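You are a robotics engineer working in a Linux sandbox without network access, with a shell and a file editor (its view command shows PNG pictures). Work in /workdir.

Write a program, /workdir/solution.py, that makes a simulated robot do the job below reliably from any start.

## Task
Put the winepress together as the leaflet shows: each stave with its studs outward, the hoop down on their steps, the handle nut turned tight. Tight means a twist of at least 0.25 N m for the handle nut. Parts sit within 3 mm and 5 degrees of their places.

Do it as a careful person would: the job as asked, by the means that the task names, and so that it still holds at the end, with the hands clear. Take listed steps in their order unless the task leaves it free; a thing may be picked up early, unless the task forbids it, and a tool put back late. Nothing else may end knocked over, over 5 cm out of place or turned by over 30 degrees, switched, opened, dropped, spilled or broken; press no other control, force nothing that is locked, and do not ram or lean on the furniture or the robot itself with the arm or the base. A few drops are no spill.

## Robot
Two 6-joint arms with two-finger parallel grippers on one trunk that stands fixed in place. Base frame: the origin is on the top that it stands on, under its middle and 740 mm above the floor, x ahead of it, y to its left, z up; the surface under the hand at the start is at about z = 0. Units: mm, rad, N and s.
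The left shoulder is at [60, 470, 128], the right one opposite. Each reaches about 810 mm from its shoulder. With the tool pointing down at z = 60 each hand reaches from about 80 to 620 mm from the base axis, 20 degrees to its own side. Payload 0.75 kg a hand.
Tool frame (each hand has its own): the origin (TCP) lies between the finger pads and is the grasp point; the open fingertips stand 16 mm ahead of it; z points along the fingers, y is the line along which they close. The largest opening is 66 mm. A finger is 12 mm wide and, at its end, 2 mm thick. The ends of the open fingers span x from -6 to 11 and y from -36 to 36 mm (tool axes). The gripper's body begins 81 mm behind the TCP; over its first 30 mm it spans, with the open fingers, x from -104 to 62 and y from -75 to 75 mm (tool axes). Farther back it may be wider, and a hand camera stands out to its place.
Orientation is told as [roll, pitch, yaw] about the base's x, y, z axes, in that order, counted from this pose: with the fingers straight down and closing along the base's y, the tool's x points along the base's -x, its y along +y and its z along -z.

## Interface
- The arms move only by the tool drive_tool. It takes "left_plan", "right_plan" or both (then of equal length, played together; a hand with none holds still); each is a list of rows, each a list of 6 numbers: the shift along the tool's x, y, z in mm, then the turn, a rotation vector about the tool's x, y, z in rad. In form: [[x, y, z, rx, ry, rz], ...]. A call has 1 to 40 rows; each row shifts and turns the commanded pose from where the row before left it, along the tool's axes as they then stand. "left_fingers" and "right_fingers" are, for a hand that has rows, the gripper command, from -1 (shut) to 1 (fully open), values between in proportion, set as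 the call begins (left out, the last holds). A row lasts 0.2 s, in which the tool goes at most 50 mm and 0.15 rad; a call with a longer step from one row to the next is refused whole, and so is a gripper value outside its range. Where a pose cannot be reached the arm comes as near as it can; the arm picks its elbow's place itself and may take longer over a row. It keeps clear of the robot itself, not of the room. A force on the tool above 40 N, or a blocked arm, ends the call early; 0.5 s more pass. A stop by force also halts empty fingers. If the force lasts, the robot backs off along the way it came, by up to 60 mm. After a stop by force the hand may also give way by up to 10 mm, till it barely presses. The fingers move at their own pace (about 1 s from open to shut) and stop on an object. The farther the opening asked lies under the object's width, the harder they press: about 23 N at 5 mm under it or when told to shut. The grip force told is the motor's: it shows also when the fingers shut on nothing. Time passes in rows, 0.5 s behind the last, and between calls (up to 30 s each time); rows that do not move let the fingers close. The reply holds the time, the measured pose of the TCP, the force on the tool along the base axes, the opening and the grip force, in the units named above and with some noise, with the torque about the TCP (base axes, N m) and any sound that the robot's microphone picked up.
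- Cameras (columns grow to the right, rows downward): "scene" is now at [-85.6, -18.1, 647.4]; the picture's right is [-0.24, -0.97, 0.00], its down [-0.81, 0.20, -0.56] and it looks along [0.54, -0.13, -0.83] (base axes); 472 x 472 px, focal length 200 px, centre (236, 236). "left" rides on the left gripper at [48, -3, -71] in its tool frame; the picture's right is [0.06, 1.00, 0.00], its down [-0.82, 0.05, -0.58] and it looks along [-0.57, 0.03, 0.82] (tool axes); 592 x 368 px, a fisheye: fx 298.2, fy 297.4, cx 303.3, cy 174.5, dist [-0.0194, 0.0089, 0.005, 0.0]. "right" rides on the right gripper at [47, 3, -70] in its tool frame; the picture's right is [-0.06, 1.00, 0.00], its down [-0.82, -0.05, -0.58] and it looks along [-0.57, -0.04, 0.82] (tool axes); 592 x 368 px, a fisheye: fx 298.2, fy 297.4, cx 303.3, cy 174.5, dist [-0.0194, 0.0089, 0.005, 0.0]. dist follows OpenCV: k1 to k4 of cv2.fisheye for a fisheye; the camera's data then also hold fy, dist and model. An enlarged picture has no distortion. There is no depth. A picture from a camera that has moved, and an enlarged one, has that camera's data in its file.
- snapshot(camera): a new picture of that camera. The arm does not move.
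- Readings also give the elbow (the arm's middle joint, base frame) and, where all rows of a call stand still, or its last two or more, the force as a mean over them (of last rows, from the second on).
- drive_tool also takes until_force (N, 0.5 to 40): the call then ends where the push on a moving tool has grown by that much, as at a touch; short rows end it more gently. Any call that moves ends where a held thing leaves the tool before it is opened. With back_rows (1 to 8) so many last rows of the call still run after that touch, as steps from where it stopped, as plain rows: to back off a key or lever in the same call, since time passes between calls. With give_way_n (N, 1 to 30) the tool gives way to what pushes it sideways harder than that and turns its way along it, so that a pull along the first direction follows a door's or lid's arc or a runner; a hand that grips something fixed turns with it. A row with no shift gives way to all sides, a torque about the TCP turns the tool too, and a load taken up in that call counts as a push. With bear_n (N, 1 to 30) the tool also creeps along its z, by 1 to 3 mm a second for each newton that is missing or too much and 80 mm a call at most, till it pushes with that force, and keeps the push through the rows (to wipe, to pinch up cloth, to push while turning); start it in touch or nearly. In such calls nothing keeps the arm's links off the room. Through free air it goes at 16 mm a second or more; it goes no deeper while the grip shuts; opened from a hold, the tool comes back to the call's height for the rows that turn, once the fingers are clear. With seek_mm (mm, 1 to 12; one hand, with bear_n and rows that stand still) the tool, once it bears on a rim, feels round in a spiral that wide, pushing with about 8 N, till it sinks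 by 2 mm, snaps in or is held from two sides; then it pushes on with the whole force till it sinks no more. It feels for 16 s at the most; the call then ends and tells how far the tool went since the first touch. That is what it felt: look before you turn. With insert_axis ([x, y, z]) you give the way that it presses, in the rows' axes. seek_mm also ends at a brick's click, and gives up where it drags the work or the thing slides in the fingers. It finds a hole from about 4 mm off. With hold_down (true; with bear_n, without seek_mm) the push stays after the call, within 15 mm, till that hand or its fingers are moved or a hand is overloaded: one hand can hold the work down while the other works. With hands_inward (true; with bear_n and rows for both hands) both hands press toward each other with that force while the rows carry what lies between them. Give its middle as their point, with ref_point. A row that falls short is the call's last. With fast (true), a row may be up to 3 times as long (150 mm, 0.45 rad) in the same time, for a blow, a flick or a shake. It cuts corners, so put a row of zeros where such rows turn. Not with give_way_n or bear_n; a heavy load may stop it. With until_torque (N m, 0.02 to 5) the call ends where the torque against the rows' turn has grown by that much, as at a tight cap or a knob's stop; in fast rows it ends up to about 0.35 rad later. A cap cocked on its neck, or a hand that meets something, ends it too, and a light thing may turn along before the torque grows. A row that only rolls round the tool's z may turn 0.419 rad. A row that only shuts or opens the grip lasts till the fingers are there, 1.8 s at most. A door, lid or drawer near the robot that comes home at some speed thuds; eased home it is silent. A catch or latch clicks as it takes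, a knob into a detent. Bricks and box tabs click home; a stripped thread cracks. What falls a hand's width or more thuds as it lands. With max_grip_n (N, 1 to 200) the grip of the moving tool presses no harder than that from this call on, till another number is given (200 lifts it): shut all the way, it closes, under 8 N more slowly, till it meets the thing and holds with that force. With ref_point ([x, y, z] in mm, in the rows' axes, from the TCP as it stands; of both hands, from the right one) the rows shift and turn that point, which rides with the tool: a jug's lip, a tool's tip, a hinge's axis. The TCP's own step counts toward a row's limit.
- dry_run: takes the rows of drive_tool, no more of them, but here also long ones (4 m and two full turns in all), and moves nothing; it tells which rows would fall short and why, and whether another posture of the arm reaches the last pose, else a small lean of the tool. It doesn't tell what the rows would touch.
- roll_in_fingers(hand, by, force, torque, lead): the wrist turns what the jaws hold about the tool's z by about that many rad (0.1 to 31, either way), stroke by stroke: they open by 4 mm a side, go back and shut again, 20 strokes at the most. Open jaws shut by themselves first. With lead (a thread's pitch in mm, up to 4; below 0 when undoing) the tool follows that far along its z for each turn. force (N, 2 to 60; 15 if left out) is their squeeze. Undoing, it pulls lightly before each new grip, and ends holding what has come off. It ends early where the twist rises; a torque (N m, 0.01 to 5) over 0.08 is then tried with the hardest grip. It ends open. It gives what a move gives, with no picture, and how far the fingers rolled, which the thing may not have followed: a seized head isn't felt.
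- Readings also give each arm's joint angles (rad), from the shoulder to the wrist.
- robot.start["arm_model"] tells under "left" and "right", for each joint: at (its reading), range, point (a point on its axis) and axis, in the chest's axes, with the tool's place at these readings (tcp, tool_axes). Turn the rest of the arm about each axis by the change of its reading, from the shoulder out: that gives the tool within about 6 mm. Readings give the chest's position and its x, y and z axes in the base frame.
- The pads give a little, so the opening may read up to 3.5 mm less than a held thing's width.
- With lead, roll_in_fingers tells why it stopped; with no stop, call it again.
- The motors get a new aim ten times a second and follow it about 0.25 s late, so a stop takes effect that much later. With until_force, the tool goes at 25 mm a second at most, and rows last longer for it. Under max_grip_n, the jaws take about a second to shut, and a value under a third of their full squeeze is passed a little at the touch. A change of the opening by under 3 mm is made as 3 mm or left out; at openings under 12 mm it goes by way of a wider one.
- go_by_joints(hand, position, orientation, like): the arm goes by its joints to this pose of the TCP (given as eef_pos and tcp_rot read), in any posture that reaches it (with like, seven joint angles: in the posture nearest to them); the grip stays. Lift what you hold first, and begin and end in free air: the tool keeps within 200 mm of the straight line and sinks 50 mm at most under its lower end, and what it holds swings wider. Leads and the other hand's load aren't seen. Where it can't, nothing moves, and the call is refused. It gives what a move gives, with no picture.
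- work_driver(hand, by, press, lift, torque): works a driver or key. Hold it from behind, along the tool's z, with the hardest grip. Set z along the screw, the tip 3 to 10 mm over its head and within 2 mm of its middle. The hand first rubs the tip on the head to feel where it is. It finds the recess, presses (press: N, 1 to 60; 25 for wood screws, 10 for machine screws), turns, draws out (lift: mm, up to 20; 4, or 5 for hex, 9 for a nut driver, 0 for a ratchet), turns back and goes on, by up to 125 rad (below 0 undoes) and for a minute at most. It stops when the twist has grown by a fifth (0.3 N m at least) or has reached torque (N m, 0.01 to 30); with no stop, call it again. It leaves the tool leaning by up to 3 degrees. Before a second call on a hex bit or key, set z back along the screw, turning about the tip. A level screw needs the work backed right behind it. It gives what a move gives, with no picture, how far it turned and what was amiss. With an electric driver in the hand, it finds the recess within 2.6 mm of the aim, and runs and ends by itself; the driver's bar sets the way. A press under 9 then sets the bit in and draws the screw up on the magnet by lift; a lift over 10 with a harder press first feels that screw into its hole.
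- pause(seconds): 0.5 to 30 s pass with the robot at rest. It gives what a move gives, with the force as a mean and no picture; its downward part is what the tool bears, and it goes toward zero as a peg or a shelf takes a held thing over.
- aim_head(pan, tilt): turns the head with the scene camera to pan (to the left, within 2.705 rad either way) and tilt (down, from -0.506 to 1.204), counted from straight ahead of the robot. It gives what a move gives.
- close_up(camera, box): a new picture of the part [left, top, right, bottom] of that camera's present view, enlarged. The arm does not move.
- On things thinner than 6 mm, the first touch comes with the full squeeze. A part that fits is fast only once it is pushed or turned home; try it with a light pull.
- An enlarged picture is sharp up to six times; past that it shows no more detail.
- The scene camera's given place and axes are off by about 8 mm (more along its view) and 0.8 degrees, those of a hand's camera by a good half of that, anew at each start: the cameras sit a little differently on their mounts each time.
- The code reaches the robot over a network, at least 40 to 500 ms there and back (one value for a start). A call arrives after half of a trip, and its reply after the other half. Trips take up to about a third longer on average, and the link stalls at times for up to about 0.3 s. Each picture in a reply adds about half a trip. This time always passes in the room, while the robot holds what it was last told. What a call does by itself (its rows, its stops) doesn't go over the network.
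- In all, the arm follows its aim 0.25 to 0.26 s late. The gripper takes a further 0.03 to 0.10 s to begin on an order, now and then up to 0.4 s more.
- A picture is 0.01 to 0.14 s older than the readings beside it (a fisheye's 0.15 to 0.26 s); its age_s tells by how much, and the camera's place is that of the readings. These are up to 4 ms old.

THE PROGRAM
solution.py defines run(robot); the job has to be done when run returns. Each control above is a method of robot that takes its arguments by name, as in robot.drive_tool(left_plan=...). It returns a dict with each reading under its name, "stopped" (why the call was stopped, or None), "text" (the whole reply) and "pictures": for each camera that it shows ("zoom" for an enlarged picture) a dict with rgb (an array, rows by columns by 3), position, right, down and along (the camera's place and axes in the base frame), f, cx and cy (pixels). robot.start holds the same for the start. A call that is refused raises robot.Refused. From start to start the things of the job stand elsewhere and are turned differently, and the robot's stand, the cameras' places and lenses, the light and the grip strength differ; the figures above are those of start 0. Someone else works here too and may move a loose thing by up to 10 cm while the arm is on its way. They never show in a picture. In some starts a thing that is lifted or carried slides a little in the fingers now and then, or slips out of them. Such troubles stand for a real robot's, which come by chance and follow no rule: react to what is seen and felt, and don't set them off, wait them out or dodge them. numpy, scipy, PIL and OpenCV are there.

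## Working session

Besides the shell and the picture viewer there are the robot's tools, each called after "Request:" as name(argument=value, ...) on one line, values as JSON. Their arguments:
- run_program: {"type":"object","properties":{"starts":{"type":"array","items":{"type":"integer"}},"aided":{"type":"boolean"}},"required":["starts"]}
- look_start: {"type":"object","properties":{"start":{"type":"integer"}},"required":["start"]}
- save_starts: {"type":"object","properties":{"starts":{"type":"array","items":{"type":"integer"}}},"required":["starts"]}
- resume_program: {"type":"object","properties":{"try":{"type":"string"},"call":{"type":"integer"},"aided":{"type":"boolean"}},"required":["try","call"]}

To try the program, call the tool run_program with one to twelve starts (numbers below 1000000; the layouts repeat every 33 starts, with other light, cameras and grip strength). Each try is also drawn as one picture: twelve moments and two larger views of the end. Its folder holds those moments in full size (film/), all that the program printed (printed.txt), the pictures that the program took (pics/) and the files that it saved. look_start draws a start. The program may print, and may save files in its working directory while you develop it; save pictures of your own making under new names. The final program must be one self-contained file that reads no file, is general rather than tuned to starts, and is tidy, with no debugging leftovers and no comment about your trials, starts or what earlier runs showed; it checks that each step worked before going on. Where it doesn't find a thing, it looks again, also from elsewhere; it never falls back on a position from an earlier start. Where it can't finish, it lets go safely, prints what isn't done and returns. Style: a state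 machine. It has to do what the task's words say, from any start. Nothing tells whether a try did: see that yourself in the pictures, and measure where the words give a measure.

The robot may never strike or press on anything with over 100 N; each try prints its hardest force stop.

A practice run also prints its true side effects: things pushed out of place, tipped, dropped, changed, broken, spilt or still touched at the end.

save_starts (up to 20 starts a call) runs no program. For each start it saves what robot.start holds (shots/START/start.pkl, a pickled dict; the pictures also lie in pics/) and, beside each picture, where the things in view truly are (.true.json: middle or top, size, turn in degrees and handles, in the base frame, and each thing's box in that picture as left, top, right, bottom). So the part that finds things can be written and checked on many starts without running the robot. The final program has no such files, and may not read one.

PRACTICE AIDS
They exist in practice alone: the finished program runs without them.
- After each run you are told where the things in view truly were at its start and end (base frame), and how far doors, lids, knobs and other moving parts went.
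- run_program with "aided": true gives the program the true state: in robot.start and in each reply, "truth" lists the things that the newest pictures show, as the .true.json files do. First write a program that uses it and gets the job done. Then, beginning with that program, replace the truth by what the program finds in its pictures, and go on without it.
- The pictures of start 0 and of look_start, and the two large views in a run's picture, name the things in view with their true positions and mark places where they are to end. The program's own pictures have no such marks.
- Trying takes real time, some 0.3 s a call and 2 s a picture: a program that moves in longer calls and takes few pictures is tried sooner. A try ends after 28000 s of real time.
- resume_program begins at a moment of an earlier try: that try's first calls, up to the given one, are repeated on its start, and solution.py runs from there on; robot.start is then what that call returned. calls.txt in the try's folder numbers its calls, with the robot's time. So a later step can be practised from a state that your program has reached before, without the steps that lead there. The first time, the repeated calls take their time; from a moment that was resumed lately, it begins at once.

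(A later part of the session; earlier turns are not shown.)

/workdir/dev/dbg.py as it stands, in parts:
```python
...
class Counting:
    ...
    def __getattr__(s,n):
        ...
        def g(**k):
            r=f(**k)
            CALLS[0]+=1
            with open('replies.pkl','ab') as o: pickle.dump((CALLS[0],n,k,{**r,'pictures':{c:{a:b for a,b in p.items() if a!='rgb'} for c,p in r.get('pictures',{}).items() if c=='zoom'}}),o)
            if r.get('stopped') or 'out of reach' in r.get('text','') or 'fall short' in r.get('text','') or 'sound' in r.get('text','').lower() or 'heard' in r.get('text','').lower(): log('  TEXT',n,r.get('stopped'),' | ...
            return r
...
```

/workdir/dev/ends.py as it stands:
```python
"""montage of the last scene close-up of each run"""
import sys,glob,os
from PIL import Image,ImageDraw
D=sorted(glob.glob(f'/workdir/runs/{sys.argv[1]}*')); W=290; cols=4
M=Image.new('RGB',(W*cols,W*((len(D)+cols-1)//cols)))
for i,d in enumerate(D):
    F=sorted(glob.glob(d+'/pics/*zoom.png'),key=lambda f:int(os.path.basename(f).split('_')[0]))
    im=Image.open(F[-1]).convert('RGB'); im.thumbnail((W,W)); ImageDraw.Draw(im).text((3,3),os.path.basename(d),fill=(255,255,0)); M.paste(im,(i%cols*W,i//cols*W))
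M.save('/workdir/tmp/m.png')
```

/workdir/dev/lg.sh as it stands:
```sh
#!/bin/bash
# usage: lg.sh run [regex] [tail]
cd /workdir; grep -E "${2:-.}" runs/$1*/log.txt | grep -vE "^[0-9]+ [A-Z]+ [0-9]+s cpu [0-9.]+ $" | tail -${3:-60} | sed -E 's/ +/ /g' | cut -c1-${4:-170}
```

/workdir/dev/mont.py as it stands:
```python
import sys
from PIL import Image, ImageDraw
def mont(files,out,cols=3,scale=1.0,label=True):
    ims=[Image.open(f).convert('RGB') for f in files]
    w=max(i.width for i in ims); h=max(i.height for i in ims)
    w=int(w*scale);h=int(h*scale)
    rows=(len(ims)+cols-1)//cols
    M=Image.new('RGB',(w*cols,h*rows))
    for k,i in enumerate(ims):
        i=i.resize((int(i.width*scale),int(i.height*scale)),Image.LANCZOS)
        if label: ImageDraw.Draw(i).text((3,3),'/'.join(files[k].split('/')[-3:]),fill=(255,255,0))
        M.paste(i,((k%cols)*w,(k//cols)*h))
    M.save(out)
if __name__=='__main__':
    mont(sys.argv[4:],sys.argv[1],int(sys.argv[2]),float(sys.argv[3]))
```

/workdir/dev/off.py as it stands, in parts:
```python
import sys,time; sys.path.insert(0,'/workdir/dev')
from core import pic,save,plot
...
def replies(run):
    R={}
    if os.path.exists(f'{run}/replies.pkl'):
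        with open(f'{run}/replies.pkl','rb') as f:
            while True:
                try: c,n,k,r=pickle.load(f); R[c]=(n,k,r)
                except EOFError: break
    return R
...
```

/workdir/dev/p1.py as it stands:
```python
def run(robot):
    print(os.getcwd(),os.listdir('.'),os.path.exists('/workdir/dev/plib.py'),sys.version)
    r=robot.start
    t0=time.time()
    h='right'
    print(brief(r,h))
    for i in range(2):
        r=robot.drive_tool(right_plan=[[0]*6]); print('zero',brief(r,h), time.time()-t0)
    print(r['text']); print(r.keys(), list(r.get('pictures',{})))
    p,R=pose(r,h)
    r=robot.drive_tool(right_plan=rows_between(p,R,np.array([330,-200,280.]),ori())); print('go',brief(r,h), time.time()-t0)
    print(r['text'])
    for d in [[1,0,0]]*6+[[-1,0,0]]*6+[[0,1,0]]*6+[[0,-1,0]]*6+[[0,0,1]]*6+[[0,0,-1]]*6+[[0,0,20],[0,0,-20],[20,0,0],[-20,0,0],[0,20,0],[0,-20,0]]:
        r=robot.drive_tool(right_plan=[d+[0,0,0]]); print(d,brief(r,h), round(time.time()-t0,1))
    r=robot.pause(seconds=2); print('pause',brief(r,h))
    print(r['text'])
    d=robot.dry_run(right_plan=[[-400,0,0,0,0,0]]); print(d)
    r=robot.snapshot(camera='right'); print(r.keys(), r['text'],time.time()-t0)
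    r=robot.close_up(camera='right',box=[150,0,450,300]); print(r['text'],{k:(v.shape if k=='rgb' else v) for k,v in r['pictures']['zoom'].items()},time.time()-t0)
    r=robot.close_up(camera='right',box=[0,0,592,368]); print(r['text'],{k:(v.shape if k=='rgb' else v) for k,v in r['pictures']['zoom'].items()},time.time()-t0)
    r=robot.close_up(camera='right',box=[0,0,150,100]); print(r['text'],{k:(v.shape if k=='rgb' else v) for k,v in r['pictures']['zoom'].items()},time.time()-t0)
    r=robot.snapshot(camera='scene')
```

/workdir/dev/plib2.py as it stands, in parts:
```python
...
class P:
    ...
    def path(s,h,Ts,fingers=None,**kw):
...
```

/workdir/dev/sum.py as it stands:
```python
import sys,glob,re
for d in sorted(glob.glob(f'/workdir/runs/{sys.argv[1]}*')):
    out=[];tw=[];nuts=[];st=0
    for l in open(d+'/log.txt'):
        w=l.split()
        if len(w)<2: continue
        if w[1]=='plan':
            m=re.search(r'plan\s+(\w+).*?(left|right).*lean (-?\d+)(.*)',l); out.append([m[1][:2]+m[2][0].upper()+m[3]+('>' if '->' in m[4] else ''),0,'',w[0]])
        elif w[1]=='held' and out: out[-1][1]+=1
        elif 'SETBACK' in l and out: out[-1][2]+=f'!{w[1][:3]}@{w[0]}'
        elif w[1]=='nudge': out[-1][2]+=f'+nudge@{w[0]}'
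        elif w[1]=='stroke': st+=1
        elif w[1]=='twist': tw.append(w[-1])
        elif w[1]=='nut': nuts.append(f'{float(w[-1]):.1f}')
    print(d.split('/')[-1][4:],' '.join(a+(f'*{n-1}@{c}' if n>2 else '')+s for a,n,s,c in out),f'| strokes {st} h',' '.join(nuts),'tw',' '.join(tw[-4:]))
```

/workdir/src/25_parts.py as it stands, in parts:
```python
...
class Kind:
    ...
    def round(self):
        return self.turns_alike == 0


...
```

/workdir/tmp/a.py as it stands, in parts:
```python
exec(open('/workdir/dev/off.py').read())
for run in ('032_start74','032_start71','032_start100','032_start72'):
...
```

```bash
cd /workdir; python dev/sum.py 033 | sed -E 's/ (dr|pr|sp|st|ho|th)[LR]-?[0-9]+>?( (dr|pr|sp|st|ho|th)[LR]-?[0-9]+>?)+ / .. /g' | cut -c1-330; dev/lg.sh 033_start83 . 4000 150 | grep -A45 "plan handle" | head -64
```

```text
start76 .. haL25*3@549 | strokes 13 h 10.2 6.9 3.6 -0.4 -0.1 tw 0.43 0.49 0.55 0.63
start77 .. stL-0!GRA@312 .. haL-35 | strokes 13 h 9.7 6.4 3.0 -0.9 -0.6 tw 0.39 0.49 0.57 0.63
start78 .. haL0 | strokes 12 h 9.7 6.3 2.8 -0.4 tw 0.47 0.55 0.61 0.66
start79 .. stL25*2@217 .. stL15*2@486 .. haL35 | strokes 13 h 9.3 7.0 3.5 0.1 -0.6 tw 0.2 0.34 0.6 0.64
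start80 .. spR15!CHO@192 .. stL45*2@502 .. stL0*3@590 .. hoR0!CHO@712 thL25 haR35 | strokes 12 h 9.6 6.0 2.6 -0.1 tw 0.49 0.52 0.59 0.67
start81 .. stR25*3@208 .. stL-35*2@439 stL0>!CHE@497 stL-65>*65@524!LOW@599!LOW@663!LOW@727!LOW@789!LOW@854!LOW@918 .. haL45 | strokes 13 h 9.4 6.3 3.0 -0.5 -0.3 tw 0.31 0.51 0.64 0.64
start82 .. haL15 | strokes 12 h 10.0 5.6 2.8 -0.2 tw 0.46 0.49 0.57 0.66
start83 .. stL0>*3@245 stR15*2@281 .. stR35*2@368 .. haR15!CAR@750!CHO@828!CHO@904!CHO@980!CHO@1055!CHO@1131!CHO@1207!CHO@1282!CHO@1357!CHO@1433!CHO@1510!CHO@1585!CHO@1661 | strokes 0 h  tw 
start84 .. spR35!GRA@151 .. haL15 | strokes 12 h 9.6 5.4 2.2 -0.8 tw 0.47 0.54 0.61 0.66
start85 .. spR15!APP@170 .. hoR-0!CHO@564 thL25 haL25 | strokes 13 h 10.7 6.8 3.5 0.3 0.0 tw 0.31 0.48 0.55 0.57
start86 .. stL-0!APP@276 .. hoR-0!CHO@505 thL15 haL-25 | strokes 12 h 9.6 6.0 2.6 -0.7 tw 0.48 0.48 0.58 0.66
start87 .. haL25 | strokes 13 h 9.8 6.7 2.8 0.3 -0.7 tw 0.45 0.55 0.59 0.7
738 plan handle nut right [139. -80. -0.] cost 2/1 slide 0 lean 15 
742 seen 0.79/121 [ 0.8 0.5 -0.5 0. -0.2 -0.3] 0.66
746 grasp [ 0.2 -0.1 -0.2 0.3 0. 0. ] 13.5
749 held 0.89/104 [ 0. -0.4 -0. -0.5 -0. -0. ] [0. 0. 0.] [104]
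750 TEXT drive_tool stopped in row 5 (right hand): the held thing left the tool; the commanded pose is now the measured one right joints allow a turn 
750 CARRY 1223s cpu 0.8 SETBACK
756 find 0.32/124 [ 353.1 -136.6 192.7] handle nut 0.11
759 facing [59. 59.]
759 rack 0.61/196 [323.1 178.1 1.7] 0.5902398865199784
761 find 0.47/123 [ 127.7 -150.8 -0. ] handle nut 0.4
762 find 0.18/131 [228.9 612.2 -0. ] handle nut 0.17
763 find 0.32/132 [269.9 611.3 -0. ] handle nut 0.19
764 find 0.38/130 [ 733.4 -688.4 0. ] handle nut 0.21
765 find 0.22/105 [188.2 572.1 -0. ] handle nut 0.14
769 find 0.26/126 [ 351.1 -139. 194.7] handle nut 0.12
771 find 0.27/88 [ 141. -146.8 -0. ] handle nut 0.15
772 find 0.16/85 [ 237.4 -124. -0. ] handle nut 0.12
773 find 0.19/83 [ 140.7 -146.8 0. ] handle nut 0.11
778 find 0.37/126 [306.9 565.4 -0. ] handle nut 0.14
788 find 0.25/77 [203.7 563.8 -0. ] handle nut 0.14
793 find 0.17/117 [370.9 565. -0. ] handle nut 0.14
794 find 0.25/117 [363. 564.8 -0. ] handle nut 0.19
799 find 0.34/90 [ 272.1 -258.7 -0. ] handle nut 0.26
800 find 0.34/126 [305.3 -58.6 0. ] handle nut 0.17
801 find 0.35/126 [305.2 -58.5 -0. ] handle nut 0.18
802 find 0.18/132 [ 254.1 -234.5 -0. ] handle nut 0.13
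803 find 0.23/42 [ 161.3 -136.4 0. ] handle nut 0.14
813 find 0.31/117 [ 138.1 -165.1 -0. ] handle nut 0.18
814 find 0.20/128 [257.8 -94.6 -0. ] handle nut 0.17
815 find 0.35/117 [ 130. -164.6 -0. ] handle nut 0.2
828 find 0.19/133 [ 726. -577.4 0. ] handle nut 0.09
828 CHOOSE 1309s cpu 0.0 SETBACK
831 find 0.33/124 [ 351.8 -136.9 193.8] handle nut 0.11
834 facing [59.4 59.4]
834 rack 0.61/196 [323.1 178.1 1.7] 0.59391207544549
836 find 0.49/123 [ 125. -150.5 -0. ] handle nut 0.41
837 find 0.18/131 [229.6 612.3 -0. ] handle nut 0.17
838 find 0.19/130 [261. 612.3 -0. ] handle nut 0.15
839 find 0.37/131 [ 733.6 -688. 0. ] handle nut 0.2
840 find 0.23/101 [188.3 572.2 0. ] handle nut 0.15
844 find 0.28/126 [ 350.7 -139.2 197.3] handle nut 0.12
846 find 0.22/76 [ 140.5 -147.1 -0. ] handle nut 0.13
847 find 0.14/87 [ 237.1 -123.8 0. ] handle nut 0.1
848 find 0.38/45 [ 142.2 -161.3 -0. ] handle nut 0.18
853 find 0.34/126 [307.7 568.9 0. ] handle nut 0.12
863 find 0.24/71 [214.4 566.5 -0. ] handle nut 0.08
```

```bash
cd /workdir/runs/033_start83; python ../../dev/mont.py ../../tmp/m.png 3 0.6 n0742_seen.jpg n0749_held.jpg n0761_find.jpg n0771_find.jpg n0803_find.jpg n0813_find.jpg; python - <<'E'
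import sys; sys.path.insert(0,'/workdir/dev')
exec(open('/workdir/dev/off.py').read())
R=replies('/workdir/runs/033_start83')
for c in (747,750,751,752): n,k,r=R[c]; print(c,n,r['right_eef_pos'],r['right_opening'],r['clock'],[l for l in r['text'].split('\n') if not l.startswith(('left_','right_','chest','head pan','clock'))][:3])
print(np.array(R[750][1]['right_plan'])[:7].round(2))
E
```

```text
747 drive_tool [141.1, -79.4, 76.2] 13.5 1219.5 ["right joints allow a turn about the tool's z of: [1.745, -4.363]"]
750 drive_tool [145.2, -71.9, 147.6] 0.0 1223.3 ["right joints allow a turn about the tool's z of: [1.745, -4.189]", 'stopped in row 5 (right hand): the held thing left the tool; the commanded pose is now the measured one']
751 drive_tool [144.9, -71.9, 147.5] 34.0 1224.6 ["right joints allow a turn about the tool's z of: [1.745, -4.189]"]
752 drive_tool [133.7, -75.6, 193.6] 34.0 1226.4 ["right joints allow a turn about the tool's z of: [1.745, -4.189]"]
[[ -2.5   0.9  -4.5   0.   -0.    0. ]
 [ -5.4   1.7 -12.7   0.   -0.    0. ]
 [ -8.8   1.6 -21.7   0.   -0.    0. ]
 [ -9.4   0.2 -26.7   0.   -0.    0. ]
 [ -8.2  -1.8 -27.3   0.    0.    0. ]
 [ -5.8  -3.  -23.1   0.    0.    0. ]
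 [ -3.   -2.5 -14.   -0.    0.    0. ]]
```

View /workdir/tmp/m.png

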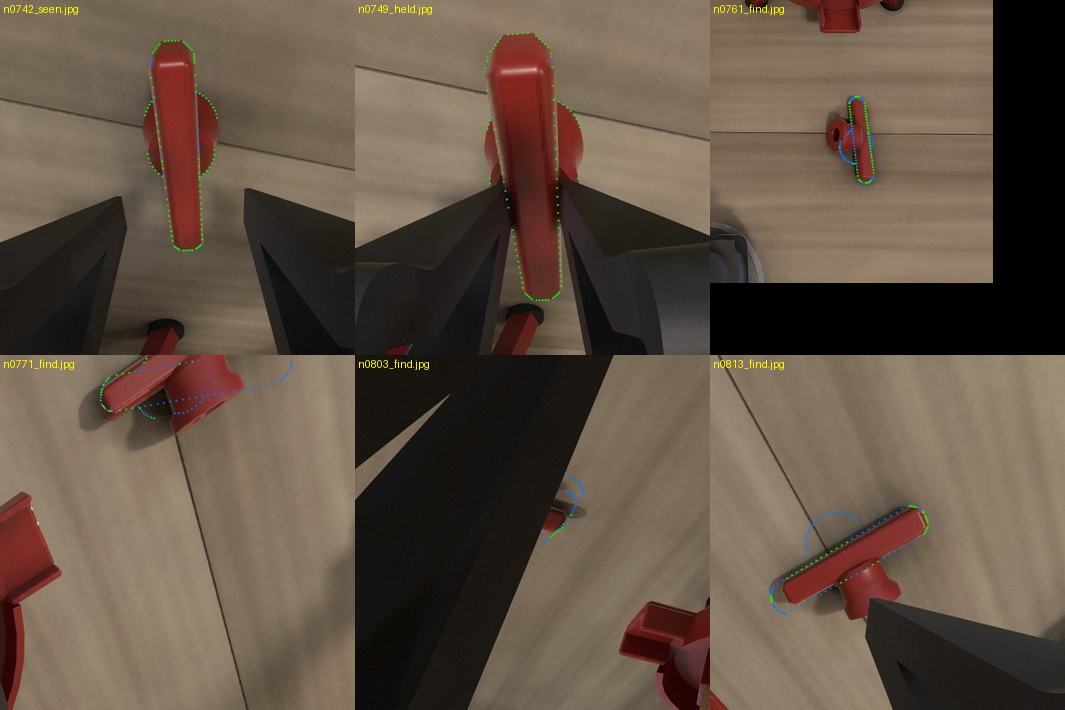

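```bash
cd /workdir; dev/lg.sh 033_start81 . 4000 130 | awk '($1>=478 && $1<=560) || ($1>=915 && $1<=990)' | grep -v hover | head -70; cd runs/033_start81; python ../../dev/mont.py ../../tmp/m.png 4 0.48 n049[0-9]_held*.jpg n0497_check*.jpg $(ls n05[012]*_find*.jpg | tail -1) $(ls n052*_seen*.jpg n053*_seen.jpg 2>/dev/null| tail -1) $(ls n053*_held*.jpg | head -1) $(ls n054*_held*.jpg | head -2)
```

```text
479 facing [70.7 43.3]
479 seen 0.83/151 [-0.2 0.1 1.7 0.2 0.2 0.1] 0.69
483 grasp [-0.2 0.3 -1.4 0.2 0.3 0.2] 5.7
486 held 0.86/136 [-0.3 0.6 0.4 -0. -0.3 -0.3] [0. 0. 0.] [136]
489 held 0.86/137 [-0.1 -0. 0.2 0. -0.2 -0. ] [0. 0. 0.] [137]
492 push [-0.4 0.2 2.3 -0.1 0.1 0. ] -1.5 [ 1. -6.4 14.8]
497 check 0.18/201 [1.7 0. 6.2 0.4 0.1 0.3] [-0.8 -0.1 -0.3]
497 CHECK 887s cpu 0.2 SETBACK
502 find 0.43/190 [358.2 24.8 70.7] stave 0.3
505 facing [54.8 49.4]
505 rack 0.60/550 [414. 218.8 0.9] 0.5479625613120446
510 find 0.11/142 [397.2 310.5 6. ] stave 0.05
511 find 0.20/140 [385.1 260.3 6. ] stave 0.1
512 find 0.28/140 [383.9 216.3 6. ] stave 0.15
513 find 0.31/140 [381.8 168.6 6. ] stave 0.16
514 find 0.21/141 [458.8 328.3 6. ] stave 0.08
515 find 0.18/142 [459.2 276.6 6. ] stave 0.06
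516 find 0.16/180 [450.6 221.1 6. ] stave 0.06
517 find 0.11/148 [436. 163. 6.] stave 0.05
518 find 0.21/182 [198.6 66.6 0. ] stave 0.17
519 find 0.20/135 [157.9 65. 0. ] stave 0.15
520 find 0.18/218 [ 657.4 -454.5 -0. ] stave 0.08
521 find 0.21/177 [574.5 397.4 -0. ] stave 0.08
522 find 0.21/186 [ 688. -549. -0.] stave 0.09
523 find 0.63/180 [146.8 72.1 6. ] stave 0.57
524 plan stave left [147. 72. 6.] cost 17/20 slide 0 lean -65 -> [145. 70. 0.]
528 facing [65.9 61.2]
528 seen 0.71/133 [ 8.5 -1.4 1.5 0. 0.7 0. ] 0.67
534 grasp [ 1.1 0.4 0.3 -0.1 0.2 -0.1] 26.7
537 held 0.63/121 [ 0.5 0.2 0.1 -0.3 -0.2 -0.2] [0. 0. 0.] [121]
541 held 0.70/121 [-0.1 0.1 3.4 0.1 -2.2 0.1] [0. 0. 0.] [121]
544 push [ 2.6 1.1 5. -0.2 -0.6 0.3] -1.5 [-5.6 9.6 11.2]
547 held 0.77/120 [ 0.4 0.3 -1.3 0.3 -0.5 0. ] [0. 0. 0.] [120]
550 push [ 3.1 2.7 5.5 0.1 -0.9 0.4] -1.5 [ 1. 2.4 13.9]
553 held 0.79/121 [ 0.3 0.1 -1.1 0.4 -0.7 -0.1] [0. 0. 0.] [121]
556 push [ 3.1 1. 6.2 -0.2 -1.2 0.3] -1.5 [-2.6 4.8 16.3]
559 held 0.72/121 [-1.4 -0.4 2.4 -0.5 -2.8 -0.5] [0. 0. 0.] [121]
917 push [ 0.4 0.5 5.8 -0.1 0.2 0. ] -1.5 [-1.6 1.2 19.8]
918 LOWER 1484s cpu 4.3 SETBACK
923 find 0.42/185 [361.2 25.1 73.3] stave 0.31
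926 facing [36.5 40.6]
926 rack 0.50/477 [425.5 218.1 -7.3] 0.40578011631387967
927 facing [65.1 63.1]
927 rack 0.71/550 [431. 219.3 1.7] 0.6507494700200908
932 find 0.11/180 [399.2 308. 6. ] stave 0.04
933 find 0.28/141 [393.3 259.9 6. ] stave 0.14
934 find 0.20/140 [395.4 214.7 6. ] stave 0.09
935 find 0.17/139 [396.6 167. 6. ] stave 0.08
936 find 0.19/141 [459.7 321.6 6. ] stave 0.07
937 find 0.18/180 [450.7 264.3 6. ] stave 0.06
938 find 0.20/180 [451. 215.7 6. ] stave 0.07
939 find 0.20/142 [451.6 160.5 6. ] stave 0.09
940 find 0.76/179 [179.2 176.1 -0. ] stave 0.71
941 plan stave left [179. 176. -0.] cost 0/2 slide 0 lean -0 -> [145. 70. 0.]
945 facing [81.2 48.3]
945 seen 0.91/165 [-0.7 -0.7 2. -0.1 0.1 -0. ] 0.81
950 grasp [-0.6 0.2 -0.3 0.1 -0.1 -0.2] 5.7
953 held 0.92/126 [-0.1 -0.1 0.3 -0.2 -0.1 0.2] [0. 0. 0.] [126]
956 held 0.84/137 [ 0. -0. 0.1 0.1 -0.1 -0. ] [0. 0. 0.] [137]
959 push [-0.2 1.7 1.7 0.2 0.2 -0.4] -1.5 [ 0.9 -2.1 12.2]
964 check 0.82/324 [-0.9 0.4 0.9 0.1 0. -0.3] [ 0.2 -0.9 0.2]
966 plan stave right [144. 70. 1.] cost 3/4 slide 0 lean 25 
970 facing [71. 37.7]
970 seen 0.85/165 [ 0.2 1.3 -0.1 0. -0.1 0.1] 0.71
975 grasp [ 0.2 -0.8 0.5 -0.1 0.1 -0.1] 5.7
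978 held 0.86/119 [ 0.2 -0.1 -0.2 0.1 0.1 0.1] [0. 0. 0.] [119]
981 goal 0.85/48 [ 0.3 0.1 0. -0. 0. -0. ]
983 held 0.84/233 [-0. -0. -0.2 0.3 -0.1 -0. ] [-0.2 -0. -0.8] [121, 112]
986 push [-0.4 -0.3 11.4 0.2 0.2 -0.1] 12.0 [ 0.3 -0.6 3.3]
987 push [ 0.7 -1.8 1.6 -0.2 -0. 0. ] -1.5 [ 4.9 10.2 12.8]Traceback (most recent call last):
  File "/workdir/runs/033_start81/../../dev/mont.py", line 15, in <module>
    mont(sys.argv[4:],sys.argv[1],int(sys.argv[2]),float(sys.argv[3]))
    ~~~~^^^^^^^^^^^^^^^^^^^^^^^^^^^^^^^^^^^^^^^^^^^^^^^^^^^^^^^^^^^^^^
  File "/workdir/runs/033_start81/../../dev/mont.py", line 4, in mont
    ims=[Image.open(f).convert('RGB') for f in files]
         ~~~~~~~~~~^^^
    fp = builtins.open(filename, "rb")
FileNotFoundError: [Errno 2] No such file or directory: 'n049[0-9]_held*.jpg'
```

```bash
cd /workdir/runs/033_start81; python ../../dev/mont.py ../../tmp/m.png 4 0.5 n0489_held.jpg n0497_check.jpg n0497_check+.jpg n0523_find.jpg n0528_seen.jpg n0537_held.jpg n0541_held.jpg n0553_held.jpg && echo ok; cd /workdir; dev/lg.sh 033_start81 "TEXT|plan" 4000 170 | awk '($1>=430 && $1<=990)' | cut -c1-150; python - <<'E'
import sys; sys.path.insert(0,'/workdir/dev')
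exec(open('/workdir/dev/off.py').read())
R=replies('/workdir/runs/033_start81')
for c in range(489,496):
    n,k,r=R[c]
    if 'left_eef_pos' in r: print(c,n,r['left_eef_pos'],r['left_tcp_rot'],r['left_opening'],r['left_contact_force'],r['clock'])
E
```

```text
ok
439 plan stave left [437. 170. 6.] cost 7/11 slide 0 lean -35 
475 plan stave left [387. 173. 6.] cost 0/0 slide 0 lean 0 -> [145. 70. 0.]
524 plan stave left [147. 72. 6.] cost 17/20 slide 0 lean -65 -> [145. 70. 0.]
788 TEXT drive_tool stopped in row 6 (left hand): the force on the tool passed its limit at 40 N (the readings are from after the stop); the commanded
941 plan stave left [179. 176. -0.] cost 0/2 slide 0 lean -0 -> [145. 70. 0.]
966 plan stave right [144. 70. 1.] cost 3/4 slide 0 lean 25 
490 drive_tool [148.8, 63.6, 118.4] [0.037, -0.002, -1.599] 5.7 [-0.6, -1.3, 5.4] 879.0
491 drive_tool [147.3, 62.4, 114.0] [0.042, 0.0, -1.608] 5.7 [1.0, -2.3, 5.6] 880.6
492 drive_tool [147.5, 62.7, 110.6] [0.04, 0.004, -1.602] 5.7 [1.0, -6.4, 14.8] 882.5
493 drive_tool [147.5, 63.2, 107.2] [0.04, 0.002, -1.602] 20.7 [0.2, -3.5, 7.8] 883.8
494 drive_tool [147.2, 65.1, 149.4] [0.04, 0.007, -1.592] 20.7 [0.5, -1.4, -8.5] 885.9
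495 pause [147.2, 65.0, 149.9] [0.04, 0.005, -1.592] 20.7 [-0.1, -1.2, -8.0] 887.0
```

View /workdir/tmp/m.png

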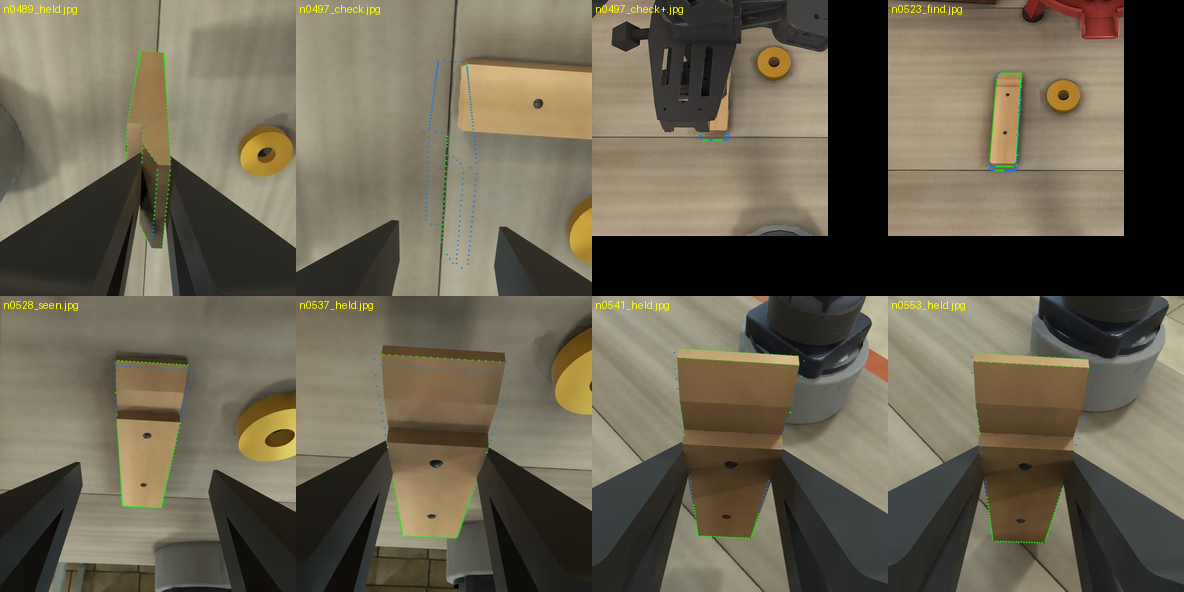

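```bash
cd /workdir; dev/lg.sh 033_start80 "find|SETB|plan|seen|rack" 4000 110 | awk '($1<=30) || ($1>=70 && $1<=215 && $0!~/seen/) || ($1>=670 && $1<=730)' | grep -vE "(hoop|disc|plate|nut) 0" | head -50; echo; dev/lg.sh 033_start85 "washer|SETB" 4000 110 | head -14; echo; dev/lg.sh 033_start86 "washer|SETB|rack" 4000 110 | head -20; echo; dev/lg.sh 033_start84 . 4000 110 | awk '($1>=140 && $1<=175)'
```

```text
14 rack 0.68/1809 [307.8 260.1 1.4] 0.6169391432163791
19 find 0.92/175 [ 552.2 -392.9 -0. ] spacer block 0.82
20 find 0.10/176 [667.5 591.4 0. ] spacer block 0.08
21 find 0.15/173 [ 243.3 -383. -0. ] spacer block 0.12
22 find 0.30/175 [528.9 167. -0. ] spacer block 0.22
23 find 0.14/174 [576.2 554.2 -0. ] spacer block 0.12
24 find 0.12/173 [645.1 414.5 -0. ] spacer block 0.08
25 find 0.32/102 [ 557.3 -368.8 25. ] spacer block 0.23
26 find 0.13/118 [638.4 558.2 25. ] spacer block 0.1
27 find 0.10/173 [619.5 440.6 25. ] spacer block 0.07
28 find 0.15/176 [599.6 529.8 25. ] spacer block 0.11
29 find 0.19/175 [ 236. -363.9 25. ] spacer block 0.14
30 find 0.15/174 [517.7 380.3 25. ] spacer block 0.12
86 rack 0.61/1520 [318.6 250.3 -14.1] 0.5267781203683601
96 find 0.92/175 [ 561.4 -404.2 -0. ] spacer block 0.82
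97 find 0.08/176 [678.5 579.9 -0. ] spacer block 0.07
98 find 0.13/175 [673.2 409. 0. ] spacer block 0.1
99 find 0.30/175 [543.8 156. 0. ] spacer block 0.21
100 find 0.13/174 [586.5 542.8 0. ] spacer block 0.11
101 find 0.12/173 [ 250.5 -382.1 0. ] spacer block 0.09
102 find 0.31/120 [ 577.9 -415.6 25. ] spacer block 0.25
103 find 0.24/80 [637.8 551.3 25. ] spacer block 0.19
104 find 0.13/175 [617.8 399.3 25. ] spacer block 0.11
105 find 0.15/166 [575. 505.1 25. ] spacer block 0.13
106 find 0.14/175 [536.9 414.7 25. ] spacer block 0.09
107 find 0.22/178 [ 236.4 -403.4 25. ] spacer block 0.15
108 find 0.33/99 [ 658.9 -427.4 -0. ] thrust washer 0.23
109 find 0.26/101 [ 603.9 -501.5 -0. ] thrust washer 0.21
110 find 0.11/99 [685.2 543.8 0. ] thrust washer 0.1
111 find 0.23/99 [ 651.9 -528.8 -0. ] thrust washer 0.16
112 find 0.27/99 [647.7 489.4 -0. ] thrust washer 0.17
114 plan drain disc right [ 234. -229. -0.] cost 3/10 slide 44 lean 15 
139 plan pressing plate right [ 93. -303. -0.] cost 5/3 slide 4 lean 25 
166 plan spacer block right [ 561. -404. -0.] cost 1/3 slide 0 lean 15 
192 CHOOSE 333s cpu 0.0 SETBACK
197 rack 0.69/1830 [318.1 250.1 0.5] 0.6245438987689561
201 find 0.08/176 [677.3 579.9 -0. ] spacer block 0.06
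202 find 0.30/175 [540.6 160.8 0. ] spacer block 0.22
203 find 0.10/173 [ 244. -379.9 -0. ] spacer block 0.07
204 find 0.47/174 [683.5 211.7 0. ] spacer block 0.31
205 find 0.12/174 [586.9 542.9 -0. ] spacer block 0.1
206 find 0.26/78 [637.6 551.1 25. ] spacer block 0.2
207 find 0.13/175 [637.6 406.1 25. ] spacer block 0.11
208 find 0.18/95 [579.8 506.2 25. ] spacer block 0.14
209 find 0.13/175 [536.4 448.9 25. ] spacer block 0.09
210 find 0.16/175 [534.6 371.8 25. ] spacer block 0.15
211 find 0.28/99 [ 665.9 -426.9 -0. ] thrust washer 0.16
212 find 0.29/101 [ 603.7 -499.7 0. ] thrust washer 0.19
213 find 0.11/99 [683.6 545. -0. ] thrust washer 0.1
214 find 0.27/99 [ 652. -528.1 -0. ] thrust washer 0.19

21 find 0.30/99 [ 695.3 -473.5 0. ] thrust washer 0.18
22 find 0.29/99 [ 645.2 -542.1 0. ] thrust washer 0.21
23 find 0.30/99 [ 733.7 -570.9 -0. ] thrust washer 0.2
24 find 0.11/99 [731.5 489.1 -0. ] thrust washer 0.1
25 find 0.26/99 [681. 472.9 -0. ] thrust washer 0.16
84 find 0.27/99 [ 702.8 -477.7 -0. ] thrust washer 0.19
85 find 0.30/99 [ 647. -537.2 -0. ] thrust washer 0.2
86 find 0.28/99 [ 742.8 -565.3 0. ] thrust washer 0.17
87 find 0.10/99 [724.4 496.5 0. ] thrust washer 0.09
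88 find 0.17/99 [680.7 478.4 -0. ] thrust washer 0.11
170 APPROACH 253s cpu 0.4 SETBACK
183 find 0.32/99 [ 702.8 -474. 0. ] thrust washer 0.2
184 find 0.24/99 [ 654. -544.9 0. ] thrust washer 0.18
185 find 0.36/99 [ 742. -567.9 -0. ] thrust washer 0.24

14 rack 0.70/1786 [301.5 274.9 1.2] 0.6409302261499581
21 find 0.30/100 [ 643.6 -435.8 0. ] thrust washer 0.19
22 find 0.33/100 [ 592.7 -509.7 0. ] thrust washer 0.23
23 find 0.30/99 [ 669.5 -527.6 -0. ] thrust washer 0.2
24 find 0.11/99 [682.3 530.9 -0. ] thrust washer 0.1
25 find 0.21/99 [642.9 480. -0. ] thrust washer 0.16
76 rack 0.70/1840 [307.7 281.1 1. ] 0.650735315185781
85 find 0.29/100 [ 650.4 -429.1 0. ] thrust washer 0.2
86 find 0.36/100 [ 599.6 -502.7 0. ] thrust washer 0.25
87 find 0.27/99 [ 682.6 -523.5 0. ] thrust washer 0.16
88 find 0.22/99 [ 647.5 -536.9 -0. ] thrust washer 0.16
89 find 0.11/99 [689.2 538.8 -0. ] thrust washer 0.1
276 APPROACH 563s cpu 0.9 SETBACK
284 rack 0.70/1162 [307.5 281.6 1.2] 0.6473588923871915
288 find 0.27/100 [ 650.4 -428.8 0. ] thrust washer 0.19
289 find 0.36/100 [ 599.5 -502.6 0. ] thrust washer 0.26
290 find 0.28/99 [ 682.7 -523.1 0. ] thrust washer 0.14
291 find 0.25/99 [ 643.3 -534.3 -0. ] thrust washer 0.16
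292 find 0.11/99 [688.9 539.1 0. ] thrust washer 0.1
505 CHOOSE 1004s cpu 0.0 SETBACK

141 check 0.92/255 [-1.7 0.2 0.4 0.3 0.1 -0. ] [-0.6 0.4 -0.4]
142 plan spacer block right [ 525. -295. -0.] cost 7/5 slide 0 lean 35 
146 seen 0.93/165 [ 1.6 1.7 -1.3 0.1 -0. 0. ] 0.84
151 grasp [-0.2 -1.3 -0.3 -0.2 0.1 -0.1] 0.0
151 GRASP 230s cpu 0.0 SETBACK
156 find 0.23/152 [293.8 61.6 163.4] spacer block 0.13
159 facing [59.7 45.7]
159 rack 0.67/1844 [344.3 349.3 1.5] 0.5972416133685314
165 find 0.89/173 [ 488.2 -336.9 -0. ] spacer block 0.84
166 plan spacer block right [ 488. -337. -0.] cost 3/9 slide 0 lean -25 
170 seen 0.86/85 [ 2. 0.6 -1.4 -0.1 -0. -0. ] 0.75
175 grasp [-0.5 0.5 -0.8 0. 0.1 0.2] 48.6
```

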